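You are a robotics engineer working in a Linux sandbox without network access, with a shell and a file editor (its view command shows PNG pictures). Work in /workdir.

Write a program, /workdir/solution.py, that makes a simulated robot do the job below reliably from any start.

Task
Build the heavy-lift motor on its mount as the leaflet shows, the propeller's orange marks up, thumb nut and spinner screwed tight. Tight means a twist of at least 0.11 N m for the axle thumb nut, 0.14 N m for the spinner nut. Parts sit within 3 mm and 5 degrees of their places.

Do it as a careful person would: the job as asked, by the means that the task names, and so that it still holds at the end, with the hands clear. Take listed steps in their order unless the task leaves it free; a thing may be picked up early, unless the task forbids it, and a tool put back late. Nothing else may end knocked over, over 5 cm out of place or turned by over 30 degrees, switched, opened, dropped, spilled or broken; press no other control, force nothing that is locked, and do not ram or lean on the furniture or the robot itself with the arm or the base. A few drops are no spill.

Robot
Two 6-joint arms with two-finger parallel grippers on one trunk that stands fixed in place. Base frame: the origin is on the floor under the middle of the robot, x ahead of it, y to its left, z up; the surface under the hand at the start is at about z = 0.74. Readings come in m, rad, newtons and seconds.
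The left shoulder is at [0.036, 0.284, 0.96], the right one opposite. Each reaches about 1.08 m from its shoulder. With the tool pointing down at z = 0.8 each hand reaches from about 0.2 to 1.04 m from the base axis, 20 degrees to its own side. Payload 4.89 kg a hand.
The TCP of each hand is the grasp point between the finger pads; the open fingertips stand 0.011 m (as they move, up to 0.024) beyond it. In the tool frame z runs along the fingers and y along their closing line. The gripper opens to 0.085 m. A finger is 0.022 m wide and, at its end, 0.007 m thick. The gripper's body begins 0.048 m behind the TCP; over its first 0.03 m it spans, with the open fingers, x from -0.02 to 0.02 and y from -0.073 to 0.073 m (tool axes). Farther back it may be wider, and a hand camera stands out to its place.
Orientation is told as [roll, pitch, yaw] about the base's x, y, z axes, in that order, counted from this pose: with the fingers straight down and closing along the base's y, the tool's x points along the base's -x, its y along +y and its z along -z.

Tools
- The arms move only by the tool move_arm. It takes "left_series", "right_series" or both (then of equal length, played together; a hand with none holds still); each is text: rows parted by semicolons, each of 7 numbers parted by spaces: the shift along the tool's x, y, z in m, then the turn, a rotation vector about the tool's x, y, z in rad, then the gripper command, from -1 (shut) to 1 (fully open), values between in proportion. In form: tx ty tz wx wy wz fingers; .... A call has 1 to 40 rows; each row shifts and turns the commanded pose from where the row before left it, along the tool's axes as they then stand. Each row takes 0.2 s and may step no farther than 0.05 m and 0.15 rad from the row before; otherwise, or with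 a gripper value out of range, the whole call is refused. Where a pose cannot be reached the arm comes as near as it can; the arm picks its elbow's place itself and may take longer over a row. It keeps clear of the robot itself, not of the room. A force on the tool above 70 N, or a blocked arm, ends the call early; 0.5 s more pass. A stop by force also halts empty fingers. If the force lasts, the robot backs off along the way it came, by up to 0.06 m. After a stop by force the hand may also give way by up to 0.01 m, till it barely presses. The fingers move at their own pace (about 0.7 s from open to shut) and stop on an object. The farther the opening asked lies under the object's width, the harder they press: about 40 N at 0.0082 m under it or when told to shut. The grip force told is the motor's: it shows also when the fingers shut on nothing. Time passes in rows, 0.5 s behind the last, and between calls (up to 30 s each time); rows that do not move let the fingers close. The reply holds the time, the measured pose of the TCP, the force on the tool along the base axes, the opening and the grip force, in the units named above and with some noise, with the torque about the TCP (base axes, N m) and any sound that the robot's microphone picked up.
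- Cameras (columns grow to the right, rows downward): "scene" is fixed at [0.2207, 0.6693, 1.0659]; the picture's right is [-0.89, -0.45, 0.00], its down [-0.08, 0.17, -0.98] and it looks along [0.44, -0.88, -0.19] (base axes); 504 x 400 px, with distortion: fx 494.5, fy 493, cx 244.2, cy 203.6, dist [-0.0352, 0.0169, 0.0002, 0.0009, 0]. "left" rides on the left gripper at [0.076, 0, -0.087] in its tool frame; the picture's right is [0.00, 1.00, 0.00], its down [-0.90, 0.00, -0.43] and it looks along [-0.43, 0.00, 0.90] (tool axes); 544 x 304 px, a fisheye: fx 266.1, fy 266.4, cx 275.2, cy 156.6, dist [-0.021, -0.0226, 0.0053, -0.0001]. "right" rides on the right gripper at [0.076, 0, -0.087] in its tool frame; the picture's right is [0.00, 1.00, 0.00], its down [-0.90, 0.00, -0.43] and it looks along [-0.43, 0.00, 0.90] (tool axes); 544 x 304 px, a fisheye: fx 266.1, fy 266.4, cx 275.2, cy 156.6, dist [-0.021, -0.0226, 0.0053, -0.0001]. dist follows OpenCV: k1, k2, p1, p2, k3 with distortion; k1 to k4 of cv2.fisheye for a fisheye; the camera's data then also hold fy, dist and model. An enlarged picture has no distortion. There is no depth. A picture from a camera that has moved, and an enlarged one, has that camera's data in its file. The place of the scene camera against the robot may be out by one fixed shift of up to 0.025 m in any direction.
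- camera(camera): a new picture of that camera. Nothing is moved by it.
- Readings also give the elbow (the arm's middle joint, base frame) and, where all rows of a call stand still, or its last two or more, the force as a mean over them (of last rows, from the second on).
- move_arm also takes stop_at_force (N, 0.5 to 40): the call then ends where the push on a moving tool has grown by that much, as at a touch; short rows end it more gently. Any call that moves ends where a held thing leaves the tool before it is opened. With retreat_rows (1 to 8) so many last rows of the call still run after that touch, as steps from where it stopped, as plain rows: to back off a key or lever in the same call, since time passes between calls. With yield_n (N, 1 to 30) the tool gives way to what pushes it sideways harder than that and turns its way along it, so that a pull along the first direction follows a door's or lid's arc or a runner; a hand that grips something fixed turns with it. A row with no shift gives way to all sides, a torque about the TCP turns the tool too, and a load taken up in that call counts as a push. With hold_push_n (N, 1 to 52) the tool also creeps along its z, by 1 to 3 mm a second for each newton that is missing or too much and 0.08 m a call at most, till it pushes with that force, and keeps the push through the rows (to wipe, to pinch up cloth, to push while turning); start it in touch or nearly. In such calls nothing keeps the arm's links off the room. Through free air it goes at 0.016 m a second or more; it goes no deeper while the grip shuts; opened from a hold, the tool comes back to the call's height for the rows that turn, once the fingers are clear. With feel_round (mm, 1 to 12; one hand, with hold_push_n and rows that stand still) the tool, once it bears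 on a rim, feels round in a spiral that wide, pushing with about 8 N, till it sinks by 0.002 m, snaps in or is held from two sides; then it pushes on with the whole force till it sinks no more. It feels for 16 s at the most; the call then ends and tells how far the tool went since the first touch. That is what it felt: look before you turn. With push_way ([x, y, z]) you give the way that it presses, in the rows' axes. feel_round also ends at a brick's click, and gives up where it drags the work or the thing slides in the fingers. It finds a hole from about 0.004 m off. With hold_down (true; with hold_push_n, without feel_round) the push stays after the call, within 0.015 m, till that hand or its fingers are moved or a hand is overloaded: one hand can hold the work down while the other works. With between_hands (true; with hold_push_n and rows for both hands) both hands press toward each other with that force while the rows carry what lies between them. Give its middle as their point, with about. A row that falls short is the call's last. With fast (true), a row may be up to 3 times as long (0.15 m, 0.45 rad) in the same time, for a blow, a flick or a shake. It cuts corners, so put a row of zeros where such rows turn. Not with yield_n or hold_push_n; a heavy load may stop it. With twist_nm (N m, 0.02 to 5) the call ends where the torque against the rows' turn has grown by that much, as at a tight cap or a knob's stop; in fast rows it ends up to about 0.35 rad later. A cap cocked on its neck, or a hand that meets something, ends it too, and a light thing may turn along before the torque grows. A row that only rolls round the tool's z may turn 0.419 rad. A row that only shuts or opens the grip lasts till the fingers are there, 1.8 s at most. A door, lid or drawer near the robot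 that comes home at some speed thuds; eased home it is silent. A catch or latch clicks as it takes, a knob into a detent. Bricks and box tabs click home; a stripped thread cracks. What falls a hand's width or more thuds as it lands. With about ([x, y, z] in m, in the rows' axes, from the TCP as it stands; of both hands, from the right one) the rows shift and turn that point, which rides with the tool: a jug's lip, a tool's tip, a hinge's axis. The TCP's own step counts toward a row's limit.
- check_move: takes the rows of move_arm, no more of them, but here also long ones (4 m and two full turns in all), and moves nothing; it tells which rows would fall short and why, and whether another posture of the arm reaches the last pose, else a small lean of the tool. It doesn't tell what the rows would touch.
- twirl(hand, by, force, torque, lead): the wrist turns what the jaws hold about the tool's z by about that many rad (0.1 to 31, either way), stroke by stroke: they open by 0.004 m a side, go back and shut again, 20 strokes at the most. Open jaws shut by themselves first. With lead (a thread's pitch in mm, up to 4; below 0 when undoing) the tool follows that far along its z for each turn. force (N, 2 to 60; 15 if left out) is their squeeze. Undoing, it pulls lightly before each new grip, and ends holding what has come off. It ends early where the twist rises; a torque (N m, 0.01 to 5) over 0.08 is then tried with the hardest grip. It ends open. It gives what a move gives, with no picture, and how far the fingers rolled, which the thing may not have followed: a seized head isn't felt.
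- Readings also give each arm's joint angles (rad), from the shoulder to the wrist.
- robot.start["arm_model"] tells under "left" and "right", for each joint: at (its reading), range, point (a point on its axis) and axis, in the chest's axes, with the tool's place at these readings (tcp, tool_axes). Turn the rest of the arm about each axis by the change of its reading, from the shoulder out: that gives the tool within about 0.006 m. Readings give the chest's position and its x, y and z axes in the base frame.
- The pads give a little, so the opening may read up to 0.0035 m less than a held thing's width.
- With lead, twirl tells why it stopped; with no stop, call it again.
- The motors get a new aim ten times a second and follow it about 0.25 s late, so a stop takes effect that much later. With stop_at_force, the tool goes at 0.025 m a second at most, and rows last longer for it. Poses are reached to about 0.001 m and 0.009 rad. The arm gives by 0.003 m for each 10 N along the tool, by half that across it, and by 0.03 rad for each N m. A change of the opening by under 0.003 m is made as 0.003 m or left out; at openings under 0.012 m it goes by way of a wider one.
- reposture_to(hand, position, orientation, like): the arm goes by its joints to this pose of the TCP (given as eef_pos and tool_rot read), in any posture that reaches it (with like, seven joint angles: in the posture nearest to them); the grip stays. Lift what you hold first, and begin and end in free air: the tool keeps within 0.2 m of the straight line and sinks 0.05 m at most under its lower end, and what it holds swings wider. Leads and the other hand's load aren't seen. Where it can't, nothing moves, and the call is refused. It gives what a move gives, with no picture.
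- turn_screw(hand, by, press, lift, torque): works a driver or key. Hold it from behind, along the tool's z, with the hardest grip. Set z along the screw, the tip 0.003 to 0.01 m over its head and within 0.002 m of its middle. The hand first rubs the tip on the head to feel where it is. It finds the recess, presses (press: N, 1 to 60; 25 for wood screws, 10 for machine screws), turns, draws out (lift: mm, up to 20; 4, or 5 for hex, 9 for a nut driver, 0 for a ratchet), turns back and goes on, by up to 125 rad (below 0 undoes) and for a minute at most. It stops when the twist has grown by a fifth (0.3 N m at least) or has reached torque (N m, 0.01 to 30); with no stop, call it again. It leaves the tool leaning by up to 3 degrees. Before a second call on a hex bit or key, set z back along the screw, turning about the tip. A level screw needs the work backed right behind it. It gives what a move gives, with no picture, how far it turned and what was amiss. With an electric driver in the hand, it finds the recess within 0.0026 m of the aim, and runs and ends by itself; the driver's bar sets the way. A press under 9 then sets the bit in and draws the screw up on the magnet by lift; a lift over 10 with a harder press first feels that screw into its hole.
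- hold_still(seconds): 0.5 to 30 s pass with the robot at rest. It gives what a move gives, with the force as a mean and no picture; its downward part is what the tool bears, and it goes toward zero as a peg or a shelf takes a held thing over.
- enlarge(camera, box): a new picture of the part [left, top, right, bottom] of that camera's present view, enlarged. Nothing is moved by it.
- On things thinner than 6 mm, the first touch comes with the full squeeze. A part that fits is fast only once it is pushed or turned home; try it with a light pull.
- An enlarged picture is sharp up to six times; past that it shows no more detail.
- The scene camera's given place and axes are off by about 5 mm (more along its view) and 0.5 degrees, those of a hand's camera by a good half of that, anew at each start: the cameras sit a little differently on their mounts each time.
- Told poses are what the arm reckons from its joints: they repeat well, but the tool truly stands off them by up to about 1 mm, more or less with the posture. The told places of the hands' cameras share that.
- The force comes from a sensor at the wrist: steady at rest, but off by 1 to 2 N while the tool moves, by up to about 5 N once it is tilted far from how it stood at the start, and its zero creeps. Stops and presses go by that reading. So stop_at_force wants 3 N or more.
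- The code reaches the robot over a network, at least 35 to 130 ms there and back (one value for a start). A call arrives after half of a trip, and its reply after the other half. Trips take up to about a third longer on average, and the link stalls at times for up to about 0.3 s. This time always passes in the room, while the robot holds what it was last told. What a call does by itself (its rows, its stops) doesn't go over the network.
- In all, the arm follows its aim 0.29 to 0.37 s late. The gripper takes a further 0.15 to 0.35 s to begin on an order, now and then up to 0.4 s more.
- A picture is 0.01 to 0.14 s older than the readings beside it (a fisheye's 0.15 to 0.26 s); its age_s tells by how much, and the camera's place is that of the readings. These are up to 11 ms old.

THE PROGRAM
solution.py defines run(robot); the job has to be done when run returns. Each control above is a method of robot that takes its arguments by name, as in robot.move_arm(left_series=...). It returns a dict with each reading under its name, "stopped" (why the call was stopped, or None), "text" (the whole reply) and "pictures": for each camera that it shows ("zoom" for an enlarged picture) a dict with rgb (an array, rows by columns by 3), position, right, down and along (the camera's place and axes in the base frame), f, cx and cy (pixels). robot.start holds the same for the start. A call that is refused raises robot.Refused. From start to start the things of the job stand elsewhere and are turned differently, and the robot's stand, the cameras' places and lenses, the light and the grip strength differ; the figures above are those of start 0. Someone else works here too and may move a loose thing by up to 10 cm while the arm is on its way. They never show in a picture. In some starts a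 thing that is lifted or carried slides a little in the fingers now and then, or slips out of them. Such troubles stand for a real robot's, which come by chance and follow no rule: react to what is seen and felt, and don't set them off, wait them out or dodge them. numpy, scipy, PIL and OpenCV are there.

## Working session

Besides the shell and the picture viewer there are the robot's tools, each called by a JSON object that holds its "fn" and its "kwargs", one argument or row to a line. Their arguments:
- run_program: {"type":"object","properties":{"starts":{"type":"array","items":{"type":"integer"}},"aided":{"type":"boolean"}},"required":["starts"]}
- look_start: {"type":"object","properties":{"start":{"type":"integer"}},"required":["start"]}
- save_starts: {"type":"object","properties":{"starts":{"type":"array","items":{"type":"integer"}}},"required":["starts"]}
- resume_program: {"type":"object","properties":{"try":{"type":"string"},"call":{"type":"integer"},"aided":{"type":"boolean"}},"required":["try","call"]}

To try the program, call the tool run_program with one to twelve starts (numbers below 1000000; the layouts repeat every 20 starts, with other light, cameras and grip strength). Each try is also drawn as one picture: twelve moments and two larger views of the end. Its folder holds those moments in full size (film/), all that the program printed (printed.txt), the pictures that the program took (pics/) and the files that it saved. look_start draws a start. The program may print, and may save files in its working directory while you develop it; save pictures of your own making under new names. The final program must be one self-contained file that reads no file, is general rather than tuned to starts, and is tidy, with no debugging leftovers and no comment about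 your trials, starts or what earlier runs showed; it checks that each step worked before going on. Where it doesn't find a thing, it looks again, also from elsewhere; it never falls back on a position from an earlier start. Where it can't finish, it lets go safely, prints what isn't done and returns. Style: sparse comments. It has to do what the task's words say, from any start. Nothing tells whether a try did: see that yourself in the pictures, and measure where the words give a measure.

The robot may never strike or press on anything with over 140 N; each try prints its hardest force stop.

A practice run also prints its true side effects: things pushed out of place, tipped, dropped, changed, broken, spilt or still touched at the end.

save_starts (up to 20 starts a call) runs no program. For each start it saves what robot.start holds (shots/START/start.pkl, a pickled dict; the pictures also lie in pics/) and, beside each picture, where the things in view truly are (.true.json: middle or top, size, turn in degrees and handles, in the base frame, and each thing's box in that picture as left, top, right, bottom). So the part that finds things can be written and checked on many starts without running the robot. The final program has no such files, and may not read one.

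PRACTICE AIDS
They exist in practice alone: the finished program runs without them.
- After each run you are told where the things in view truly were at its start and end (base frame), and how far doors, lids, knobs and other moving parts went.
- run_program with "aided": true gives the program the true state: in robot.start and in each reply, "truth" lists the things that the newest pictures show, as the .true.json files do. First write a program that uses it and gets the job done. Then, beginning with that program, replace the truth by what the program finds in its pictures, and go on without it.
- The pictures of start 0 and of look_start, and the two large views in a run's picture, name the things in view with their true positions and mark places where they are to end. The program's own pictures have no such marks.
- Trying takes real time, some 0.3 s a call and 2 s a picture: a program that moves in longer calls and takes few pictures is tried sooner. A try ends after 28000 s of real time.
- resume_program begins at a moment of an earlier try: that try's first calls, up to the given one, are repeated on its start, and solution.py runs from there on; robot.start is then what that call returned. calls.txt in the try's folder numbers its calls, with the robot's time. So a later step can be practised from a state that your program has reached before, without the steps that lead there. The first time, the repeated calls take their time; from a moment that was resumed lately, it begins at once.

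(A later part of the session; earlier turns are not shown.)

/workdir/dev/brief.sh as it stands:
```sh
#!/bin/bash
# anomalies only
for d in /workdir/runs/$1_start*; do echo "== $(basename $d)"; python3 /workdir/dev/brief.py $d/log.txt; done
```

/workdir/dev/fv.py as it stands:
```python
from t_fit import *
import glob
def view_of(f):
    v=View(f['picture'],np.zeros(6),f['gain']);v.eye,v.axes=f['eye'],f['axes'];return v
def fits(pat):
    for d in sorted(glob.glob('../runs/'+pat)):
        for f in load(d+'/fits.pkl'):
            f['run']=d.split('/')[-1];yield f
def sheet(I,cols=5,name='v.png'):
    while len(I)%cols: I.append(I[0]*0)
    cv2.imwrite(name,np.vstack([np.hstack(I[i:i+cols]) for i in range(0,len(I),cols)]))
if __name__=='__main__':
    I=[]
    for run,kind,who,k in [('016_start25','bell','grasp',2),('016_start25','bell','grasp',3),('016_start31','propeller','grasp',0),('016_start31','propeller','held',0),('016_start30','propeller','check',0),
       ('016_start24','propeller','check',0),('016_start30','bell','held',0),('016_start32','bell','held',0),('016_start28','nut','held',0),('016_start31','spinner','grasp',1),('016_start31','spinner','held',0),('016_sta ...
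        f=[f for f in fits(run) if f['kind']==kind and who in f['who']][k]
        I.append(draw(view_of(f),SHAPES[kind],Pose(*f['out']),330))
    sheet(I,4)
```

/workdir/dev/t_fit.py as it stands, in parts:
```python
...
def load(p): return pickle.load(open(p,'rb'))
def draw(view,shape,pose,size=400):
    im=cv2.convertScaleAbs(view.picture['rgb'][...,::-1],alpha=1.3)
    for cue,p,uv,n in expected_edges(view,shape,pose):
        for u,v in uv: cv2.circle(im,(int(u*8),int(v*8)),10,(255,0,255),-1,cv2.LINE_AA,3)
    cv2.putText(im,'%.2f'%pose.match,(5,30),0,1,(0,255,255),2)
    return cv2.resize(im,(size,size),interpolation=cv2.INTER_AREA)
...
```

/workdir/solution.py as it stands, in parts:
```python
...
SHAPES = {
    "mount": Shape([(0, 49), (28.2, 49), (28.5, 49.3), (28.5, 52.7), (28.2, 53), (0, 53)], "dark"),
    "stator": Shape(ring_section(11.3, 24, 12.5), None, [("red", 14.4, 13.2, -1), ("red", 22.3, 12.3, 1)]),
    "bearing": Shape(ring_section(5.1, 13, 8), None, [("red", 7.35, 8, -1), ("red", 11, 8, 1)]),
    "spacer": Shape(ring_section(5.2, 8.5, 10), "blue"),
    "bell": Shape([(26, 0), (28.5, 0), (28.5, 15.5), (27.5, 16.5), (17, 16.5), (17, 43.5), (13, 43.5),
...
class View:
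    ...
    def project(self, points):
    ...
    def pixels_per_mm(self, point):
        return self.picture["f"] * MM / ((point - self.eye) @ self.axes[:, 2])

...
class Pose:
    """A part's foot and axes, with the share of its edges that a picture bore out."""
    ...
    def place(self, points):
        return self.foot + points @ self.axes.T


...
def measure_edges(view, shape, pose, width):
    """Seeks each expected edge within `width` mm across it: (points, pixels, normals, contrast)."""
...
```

View /workdir/start0/pics/000_scene.png

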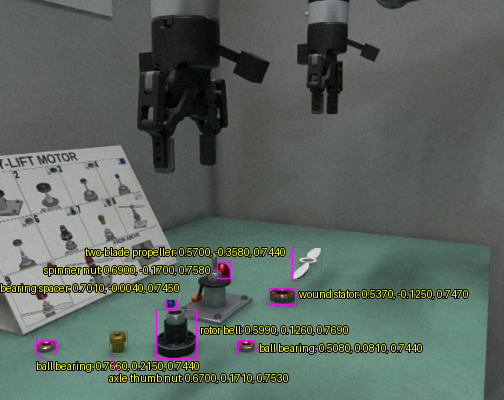

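View /workdir/runs/016_start25/film.png

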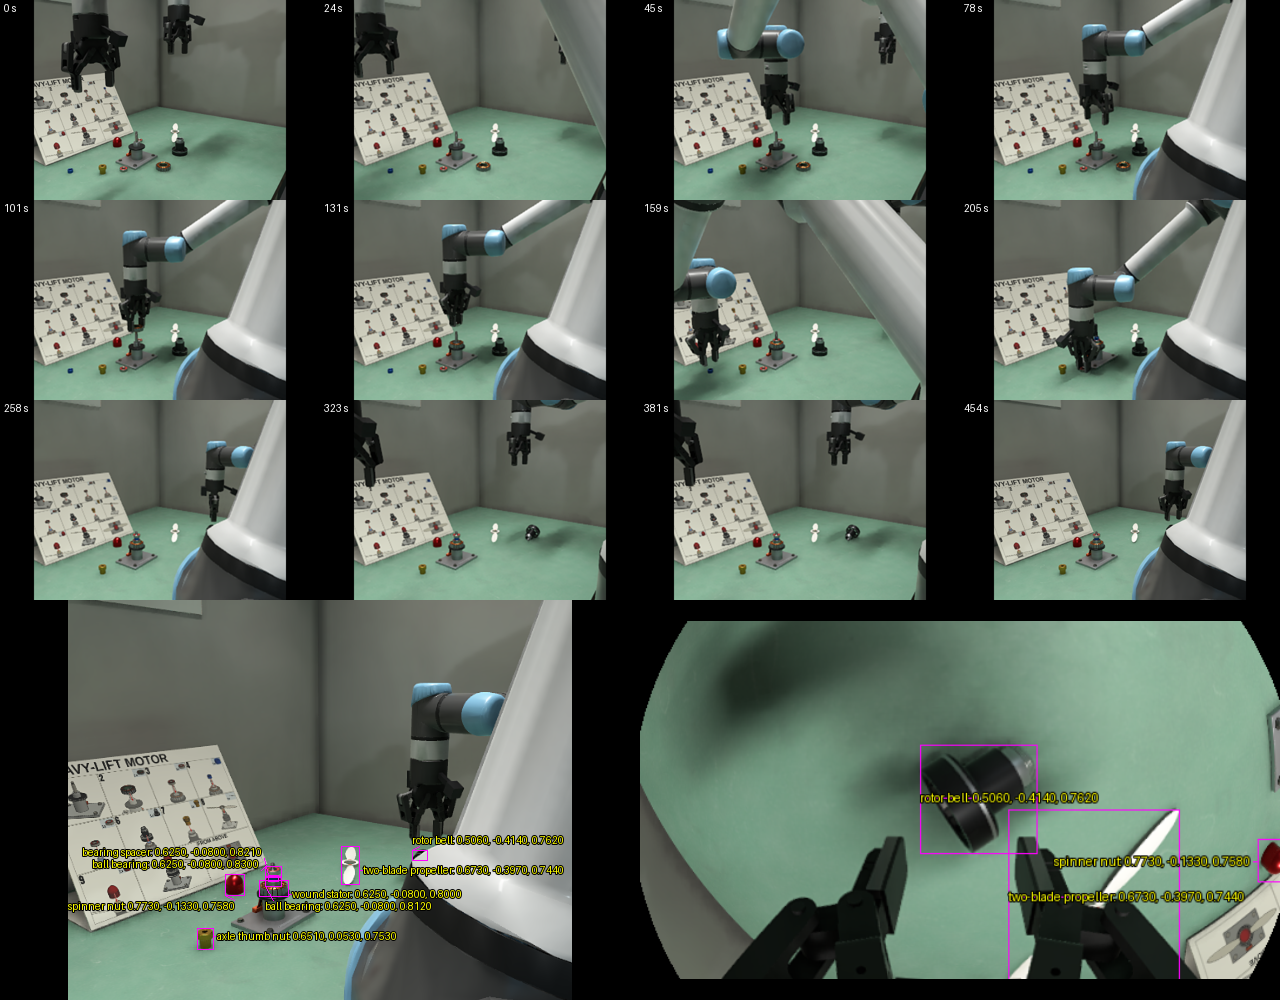

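```bash
cd /workdir; sed -n '/^118 /,/^134 /p' runs/016_start25/log.txt | cut -c1-330; cat dev/brief.py; dev/brief.sh 016 | cut -c1-260
```

```text
118 move_ r look_over>travel t223.9 [0.5351,-0.221,0.9689] [0.002,0.0,-0.002] F[0.5,0.3,-0.2] T0.01 gap 0.0853 0.0
119 camer r plan>look
120 move_ r grasp>travel t227.0 [0.5349,-0.2178,0.8426] [0.002,0.0,0.0] F[1.1,-0.3,0.3] T0.02 gap 0.0483 0.0
121 enlar r grasp>zoom
# fit bell grasp moved [ 0.7  1.5 -0. ] at [ 0.5357 -0.2162  0.74  ] tilt 0.0 match 0.61
122 move_ r fetch>grasp t228.2 [0.5363,-0.2169,0.8416] [0.002,0.002,-0.002] F[0.9,-0.5,0.5] T0.02 gap 0.0483 0.0
123 move_ r fetch>grasp t231.4 [0.5362,-0.2161,0.7865] [0.002,0.0,-0.002] F[-0.1,-0.1,0.2] T0.03 gap 0.0483 0.2
124 move_ r grasp>set_gap t233.2 [0.5361,-0.2161,0.7866] [0.003,0.0,-0.002] F[0.2,0.1,0.5] T0.03 gap 0.0335 41.6
125 enlar r grasp>zoom
# fit bell grasp moved [0.9 0.  0. ] at [ 0.5367 -0.2162  0.74  ] tilt 0.0 match 0.66
126 move_ r lower>travel t235.6 [0.5359,-0.2156,0.9141] [0.002,0.0,-0.002] F[0.3,0.3,-0.4] T0.02 gap 0.0 29.8 STOP stopped in row 7 (right hand): the held thing left the tool; the commanded pose is now the measured one
# TROUBLE the right hand was stopped: stopped in row 7 (right hand): the held thing left the tool; the command
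127 camer r _run_module_as_main>look <bell [0.509,-0.388,0.771] z[0.734,0.807] y-70.0 tilt 166>
128 move_ r _run_module_as_main>set_gap t238.1 [0.5359,-0.2156,0.9143] [0.002,0.0,-0.002] F[0.5,-0.3,-0.4] T0.03 gap 0.0848 0.1
129 move_ r look_over>travel t239.7 [0.5361,-0.2156,0.97] [0.002,0.0,-0.002] F[1.0,-0.1,-0.4] T0.01 gap 0.0848 0.0
130 camer r plan>look <bell [0.506,-0.414,0.762] z[0.716,0.808] y-41.0 tilt 112>
131 move_ r look_over>travel t243.2 [0.5044,-0.4374,0.9697] [0.002,0.0,-0.002] F[0.1,0.4,-0.4] T0.03 gap 0.0848 0.0
132 camer r plan>look
133 move_ r grasp>travel t246.4 [0.5075,-0.4301,0.8426] [0.002,0.002,0.0] F[0.2,-0.3,0.8] T0.03 gap 0.0481 0.0
134 enlar r grasp>zoom
import sys,re,numpy as np
L=open(sys.argv[1]).read().split('\n');prev=''
num=lambda s:np.array([float(x) for x in re.findall(r'-?\d+\.?\d*(?:e-?\d+)?',s)])
for i,l in enumerate(L):
    show=False
    if l.startswith('# fit'):
        mv=num(re.search(r'moved \[(.*?)\]',l).group(1));m=float(l.split()[-1])
        if 'held' in l: show=np.linalg.norm(mv)>1.2 or m<0.4
        elif 'seat' in l: show=np.linalg.norm(mv)>1.3 or m<0.4
        else: show=np.linalg.norm(mv)>3.5 or m<0.45
        if show and '<' in L[i-1]: print('   ',L[i-1][L[i-1].index('<'):][:150])
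    elif l.startswith('# lowered'):
        v=num(l);show=abs(v[0]-(6.2 if 'nut' in l else 4.5 if 'spinner' in l else 0))>1.2 or np.hypot(v[1],v[2])>3
    elif l.startswith('# seat'): pass
    elif l.startswith('# '): show=True
    elif 'STOP' in l: show=not(('touch' in l and 'lower' in l) or 'rose to the torque' in l)
    elif 'Error' in l or 'Trouble' in l or '++' in l and 'twirl' not in l: show=True
    if show: print('  %d: '%(i+1)+re.sub(' +',' ',l)[:230])
== 016_start23
    <bearing [0.476,0.107,0.744] z[0.74,0.748] y173.0 tilt 0>
  122: # fit bearing grasp moved [10.5 3.4 0. ] at [0.5449 0.0944 0.74 ] tilt 0.0 match 0.00
  180: 148 move_ l fetch>grasp t289.9 [0.661,0.0935,0.7907] [-0.007,-0.002,-0.002] F[-0.1,-0.1,0.2] T0.0 gap 0.0372 0.1 STOP stopped in row 7 (left hand): touch
  263: # real time 968.2987637519836
== 016_start24
    <propeller [0.675,0.021,0.841] z[0.837,0.845] y-90.0 tilt 0>
  216: # fit propeller check_seat moved [-0.1 0.5 -1.6] at [0.6747 0.0204 0.8354] tilt 0.0 match 0.46
    <nut [0.676,0.02,0.903] z[0.885,0.922] y-104.0 tilt 0>
  231: # fit spinner held_pose moved [-0.7 -0.1 0.2] at [0.6747 0.0191 0.8851] tilt 0.6 match 0.38
  250: # real time 792.7733814716339
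== 016_start25
  152: 126 move_ r lower>travel t235.6 [0.5359,-0.2156,0.9141] [0.002,0.0,-0.002] F[0.3,0.3,-0.4] T0.02 gap 0.0 29.8 STOP stopped in row 7 (right hand): the held thing left the tool; the commanded pose is now the measured one
  153: # TROUBLE the right hand was stopped: stopped in row 7 (right hand): the held thing left the tool; the command
  162: # fit bell grasp moved [ 4.7 1.2 -0. ] at [ 0.5122 -0.4289 0.74 ] tilt 0.0 match 0.20
  167: # fit bell grasp moved [ 3.7 8.5 -0. ] at [ 0.5105 -0.4226 0.74 ] tilt 0.0 match 0.18
  172: # fit bell grasp moved [ 5. -2.1 -0. ] at [ 0.512 -0.4327 0.74 ] tilt 0.0 match 0.17
  192: # fit bell grasp moved [-1.3 8.7 0. ] at [ 0.5043 -0.4222 0.74 ] tilt 0.0 match 0.18
  197: # fit bell grasp moved [ 4.4 7.4 -0. ] at [ 0.511 -0.423 0.74 ] tilt 0.0 match 0.21
  202: # fit bell grasp moved [2.5 8.7 0. ] at [ 0.5089 -0.4218 0.74 ] tilt 0.0 match 0.17
  222: # fit bell grasp moved [-1.6 8.6 0. ] at [ 0.5045 -0.4222 0.74 ] tilt 0.0 match 0.19
  227: # fit bell grasp moved [ 3.6 7.7 -0. ] at [ 0.5105 -0.423 0.74 ] tilt 0.0 match 0.15
  228: # TROUBLE the rotor bell could not be taken up
  233: # fit bell grasp moved [ 4.4 1.2 -0. ] at [ 0.5116 -0.4293 0.74 ] tilt 0.0 match 0.18
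  238: # fit bell grasp moved [ 3. 7.3 -0. ] at [ 0.5103 -0.4231 0.74 ] tilt 0.0 match 0.12
  243: # fit bell grasp moved [ 2.5 8.8 -0. ] at [ 0.5096 -0.4219 0.74 ] tilt 0.0 match 0.19
  263: # fit bell grasp moved [-2.4 8.4 -0. ] at [ 0.5038 -0.4222 0.74 ] tilt 0.0 match 0.20
  268: # fit bell grasp moved [ 5.3 7.4 -0. ] at [ 0.512 -0.4231 0.74 ] tilt 0.0 match 0.26
  273: # fit bell grasp moved [ 5.7 -0.5 -0. ] at [ 0.5128 -0.4309 0.74 ] tilt 0.0 match 0.17
  293: # fit bell grasp moved [-1.2 8.2 -0. ] at [ 0.5044 -0.4219 0.74 ] tilt 0.0 match 0.20
  298: # fit bell grasp moved [ 4.3 7.7 -0. ] at [ 0.511 -0.4229 0.74 ] tilt 0.0 match 0.18
  299: # TROUBLE the rotor bell could not be taken up
  300: # real time 440.57885479927063
== 016_start26
    <bearing [0.63,0.209,0.744] z[0.74,0.748] y-124.0 tilt 0>
  75: # fit bearing grasp moved [-8.8 -7.7 -0. ] at [0.6866 0.2054 0.74 ] tilt 0.0 match 0.00
    <propeller [0.676,-0.03,0.888] z[0.883,0.893] y91.0 tilt 0>
  217: # fit propeller held_pose moved [-0.2 3.5 0.2] at [ 0.6759 -0.0259 0.8837] tilt 1.0 match 0.19
  259: # real time 940.2436537742615
== 016_start27
  87: # lowered lower bearing -1.3 [-0.5 0.9 3.3]
  106: 92 move_ r lower>travel t180.6 [0.6307,-0.0985,0.8926] [-0.002,0.003,0.005] F[-0.7,0.0,-0.2] T-0.01 gap 0.0 35.7 STOP stopped in row 5 (right hand): the held thing left the tool; the commanded pose is now the measured one ++ heard
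  107: # TROUBLE the right hand was stopped: stopped in row 5 (right hand): the held thing left the tool; the command
    <nut [0.822,-0.247,0.759] z[0.74,0.777] y-98.0 tilt 0>
  240: # fit spinner grasp moved [ 0.1 -1.1 -0. ] at [ 0.8226 -0.2485 0.74 ] tilt 0.0 match 0.44
  265: # real time 986.7640602588654
== 016_start28
  81: 73 move_ l lower>travel t133.5 [0.6425,0.2182,0.8333] [0.0,-0.002,0.0] F[0.1,-0.6,-1.4] T0.01 gap 0.0 21.2 STOP stopped in row 4 (left hand): the held thing left the tool; the commanded pose is now the measured one
  82: # TROUBLE the left hand was stopped: stopped in row 4 (left hand): the held thing left the tool; the commanded
    <nut [0.725,-0.029,0.88] z[0.867,0.893] y-166.0 tilt 1>
  196: # fit nut held_pose moved [-3.7 -0.2 -0.4] at [ 0.7217 -0.0292 0.8726] tilt 1.1 match 0.57
  200: # lowered thumb nut 12.5 [-0.8 -0.4 -1.1]
  201: 164 twirl l _run_module_as_main>screw t312.8 [0.7248,-0.0302,0.8928] [0.002,-0.002,0.004] F[-0.4,-0.6,-0.9] T0.02 gap 0.0 24.2 STOP the grip shut on nothing ++ fingers rolled: 3.142 | strokes: 2
    <nut [0.725,-0.03,0.856] z[0.844,0.869] y15.0 tilt 0>
  206: # fit nut check_seat moved [-0.1 -0.2 6.2] at [ 0.7245 -0.0302 0.8442] tilt 0.0 match 0.81
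    <propeller [0.725,-0.029,0.841] z[0.837,0.845] y91.0 tilt 0>
  230: # fit propeller check_seat moved [-0.1 0.6 0.9] at [ 0.7246 -0.0285 0.8379] tilt 0.0 match 0.39
    <bell [0.725,-0.029,0.823] z[0.795,0.852] y170.0 tilt 0> <propeller [0.725,-0.029,0.842] z[0.838,0.846] y91.0 tilt 0> <nut [0.725,-0.03,0.854] z[0.841
  260: # fit spinner check_seat moved [0.1 0.4 1.8] at [ 0.7248 -0.0287 0.8468] tilt 0.0 match 0.79
  264: # real time 712.8346967697144
== 016_start29
  58: 56 move_ l lower>travel t109.9 [0.767,0.0054,0.8724] [0.002,-0.002,-0.174] F[0.0,-0.1,-0.8] T0.0 gap 0.0115 2.4 STOP stopped in row 7 (left hand): the held thing left the tool; the commanded pose is now the measured one
  59: # TROUBLE the left hand was stopped: stopped in row 7 (left hand): the held thing left the tool; the commanded
    <propeller [0.675,-0.03,0.89] z[0.885,0.894] y-90.0 tilt 0>
  223: # fit propeller held_pose moved [0.1 3.4 0.2] at [ 0.6745 -0.0262 0.8859] tilt 0.7 match 0.17
  266: # real time 825.092925786972
== 016_start30
    <bell [0.624,-0.03,0.895] z[0.867,0.924] y-7.0 tilt 0>
  157: # fit bell held_pose moved [ 1.7 -0. -0.4] at [ 0.6255 -0.0288 0.8663] tilt 1.0 match 0.57
    <propeller [0.625,-0.029,0.889] z[0.884,0.894] y-88.0 tilt 1>
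  211: # fit propeller held_pose moved [0.1 2.7 0.3] at [ 0.6239 -0.0242 0.8852] tilt 0.4 match 0.19
    <bell [0.625,-0.03,0.822] z[0.793,0.85] y-7.0 tilt 0> <propeller [0.625,-0.031,0.841] z[0.837,0.845] y-89.0 tilt 0>
  219: # fit propeller check_seat moved [-0. -0.3 -1.3] at [ 0.6242 -0.0293 0.8357] tilt 0.0 match 0.36
  255: # real time 703.7704892158508
== 016_start31
    <propeller [0.624,0.019,0.891] z[0.885,0.897] y90.0 tilt 1>
  208: # fit propeller held_pose moved [0.1 7.5 0.5] at [0.6238 0.0265 0.8875] tilt 1.7 match 0.18
    <nut [0.54,0.068,0.759] z[0.74,0.777] y121.0 tilt 0>
  228: # fit spinner grasp moved [ 0.2 -0.6 -0. ] at [0.5396 0.0676 0.74 ] tilt 0.0 match 0.42
    <nut [0.625,0.02,0.904] z[0.885,0.922] y121.0 tilt 0>
  232: # fit spinner held_pose moved [-0.7 0.2 0.5] at [0.6242 0.0197 0.8861] tilt 0.8 match 0.38
  250: # real time 803.8660116195679
== 016_start32
    <bell [0.625,-0.08,0.892] z[0.864,0.921] y-169.0 tilt 0>
  158: # fit bell held_pose moved [-3.6 -0.1 -1.2] at [ 0.6216 -0.0797 0.8667] tilt 0.5 match 0.33
  161: # lowered rotor bell 4.1 [0.2 0.5 0.6]
  257: # real time 922.5895817279816
```

```bash
cd /workdir; cp -r src src_v1; cp solution.py dev/solution_v1.py
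python3 - <<'E'
import json,glob
for s in range(20):
    t=json.load(open(glob.glob(f'shots/{s}/*scene*.true.json')[0] if glob.glob(f'shots/{s}/*scene*.true.json') else glob.glob(f'shots/{s}/pics/*scene*.true.json')[0]))
    t=t if isinstance(t,list) else t.get('things',t)
    print(s,{x['tilt'] for x in t if 'tilt' in x},len(t),end=' | ')
print(t[0])
E
cd dev; cat > t_res.py <<'E'
from fv import *
import collections
# mean residual of each expected edge, by its place in the section
for kind in sys.argv[1:]:
    R=collections.defaultdict(list)
    for f in fits('01[56]_*'):
        if f['kind']!=kind or f['out'][2]<0.35: continue
        v=view_of(f);p=Pose(*f['out']);sh=SHAPES[kind]
        pts,pix,nor,con=measure_edges(v,sh,p,1.5)
        off=((pix-v.project(p.place(pts)))*nor).sum(1)/v.pixels_per_mm(p.foot)
        for q,o,c in zip(pts,off,con): R[(round(np.hypot(*q[:2])*1e3),int(round(q[2]*1e3/2)*2))].append((o,c))
    print(kind)
    for k in sorted(R,key=lambda k:k[::-1]):
        a=np.array(R[k])
        if len(a)>60: print('  r,z',k,len(a),'off %.2f mad %.2f con %.3f good %.2f'%(np.median(a[:,0]),np.median(abs(a[:,0]-np.median(a[:,0]))),np.median(a[:,1]),((abs(a[:,0])<.45)&(a[:,1]>.04)).mean()))
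E
python3 t_res.py spinner bell
```

```text
0 {0} 8 | 1 {0} 9 | 2 {0} 9 | 3 {0} 9 | 4 {0} 8 | 5 {0} 8 | 6 {0} 8 | 7 {0} 8 | 8 {0} 8 | 9 {0} 8 | 10 {0} 8 | 11 {0} 8 | 12 {0} 8 | 13 {0} 8 | 14 {0} 8 | 15 {0} 9 | 16 {0} 8 | 17 {0} 8 | 18 {0} 8 | 19 {0} 8 | {'name': 'wound stator', 'centre': [0.725, 0.179, 0.747], 'size': [0.048, 0.048, 0.014], 'yaw': 155.0, 'tilt': 0, 'foot_top_z': [0.74, 0.754], 'box': [145, 274, 171, 291]}
spinner
  r,z (17, 0) 755 off -0.05 mad 0.15 con 0.233 good 0.66
  r,z (18, 0) 1433 off 0.00 mad 0.10 con 0.244 good 0.71
  r,z (17, 2) 68 off -0.37 mad 0.58 con 0.286 good 0.19
  r,z (18, 2) 124 off -0.17 mad 0.67 con 0.289 good 0.36
  r,z (18, 4) 62 off 0.10 mad 0.65 con 0.308 good 0.39
  r,z (17, 6) 68 off 0.03 mad 0.80 con 0.285 good 0.29
  r,z (18, 6) 124 off 0.05 mad 0.90 con 0.330 good 0.29
  r,z (18, 8) 62 off 0.05 mad 0.87 con 0.303 good 0.34
  r,z (17, 10) 68 off -0.07 mad 0.67 con 0.294 good 0.31
  r,z (18, 10) 124 off -0.60 mad 0.50 con 0.310 good 0.30
  r,z (18, 12) 62 off -0.20 mad 0.40 con 0.307 good 0.45
  r,z (18, 14) 62 off -0.30 mad 0.37 con 0.297 good 0.58
  r,z (17, 16) 68 off 0.25 mad 0.25 con 0.272 good 0.59
  r,z (18, 16) 124 off 0.20 mad 0.28 con 0.268 good 0.62
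  r,z (18, 18) 62 off 0.20 mad 0.20 con 0.282 good 0.63
  r,z (17, 20) 439 off 0.05 mad 0.15 con 0.205 good 0.69
  r,z (18, 20) 423 off 0.05 mad 0.15 con 0.212 good 0.74
  r,z (17, 22) 192 off 0.20 mad 0.20 con 0.184 good 0.68
  r,z (16, 24) 1461 off 0.00 mad 0.20 con 0.226 good 0.74
  r,z (15, 26) 96 off 0.30 mad 0.53 con 0.297 good 0.48
  r,z (10, 32) 473 off -0.05 mad 0.20 con 0.188 good 0.75
  r,z (11, 32) 96 off 0.20 mad 0.20 con 0.225 good 0.61
bell
  r,z (28, 0) 3006 off 0.15 mad 0.50 con 0.061 good 0.26
  r,z (29, 0) 209 off 0.25 mad 0.50 con 0.067 good 0.29
  r,z (28, 2) 97 off -0.80 mad 0.25 con 0.208 good 0.09
  r,z (28, 4) 194 off -0.65 mad 0.20 con 0.208 good 0.25
  r,z (28, 6) 97 off -0.50 mad 0.15 con 0.212 good 0.46
  r,z (28, 8) 97 off -0.35 mad 0.15 con 0.223 good 0.70
  r,z (28, 10) 194 off -0.20 mad 0.10 con 0.225 good 0.89
  r,z (28, 12) 97 off -0.05 mad 0.15 con 0.230 good 0.92
  r,z (28, 14) 194 off 0.00 mad 0.10 con 0.234 good 0.92
  r,z (13, 16) 317 off -0.45 mad 0.80 con 0.148 good 0.13
  r,z (28, 16) 2433 off 0.25 mad 0.20 con 0.203 good 0.61
  r,z (29, 16) 663 off 0.20 mad 0.25 con 0.189 good 0.52
  r,z (17, 44) 926 off -0.05 mad 0.25 con 0.151 good 0.66
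  r,z (10, 56) 3935 off -0.10 mad 0.10 con 0.282 good 0.90
  r,z (12, 56) 314 off 0.60 mad 0.05 con 0.212 good 0.06
  r,z (13, 56) 1946 off 0.00 mad 0.15 con 0.221 good 0.80
```

```bash
cd /workdir/dev; cat > t_v.py <<'E'
from fv import *
I=[]
for run,kind,who,k in [('016_start31','spinner','grasp',0),('016_start31','spinner','held',0),('016_start24','spinner','check',0),('016_start24','bell','grasp',0),('016_start25','bell','grasp',2),('016_start25','bell','grasp',4)]:
    f=[f for f in fits(run) if f['kind']==kind and who in f['who']][k]
    I.append(draw(view_of(f),SHAPES[kind],Pose(*f['out']),480) if 'start25' not in run else cv2.resize(cv2.convertScaleAbs(f['picture']['rgb'][...,::-1],alpha=1.6),(480,480)))
sheet(I,3)
E
python3 t_v.py
```

```text
(no output)
```

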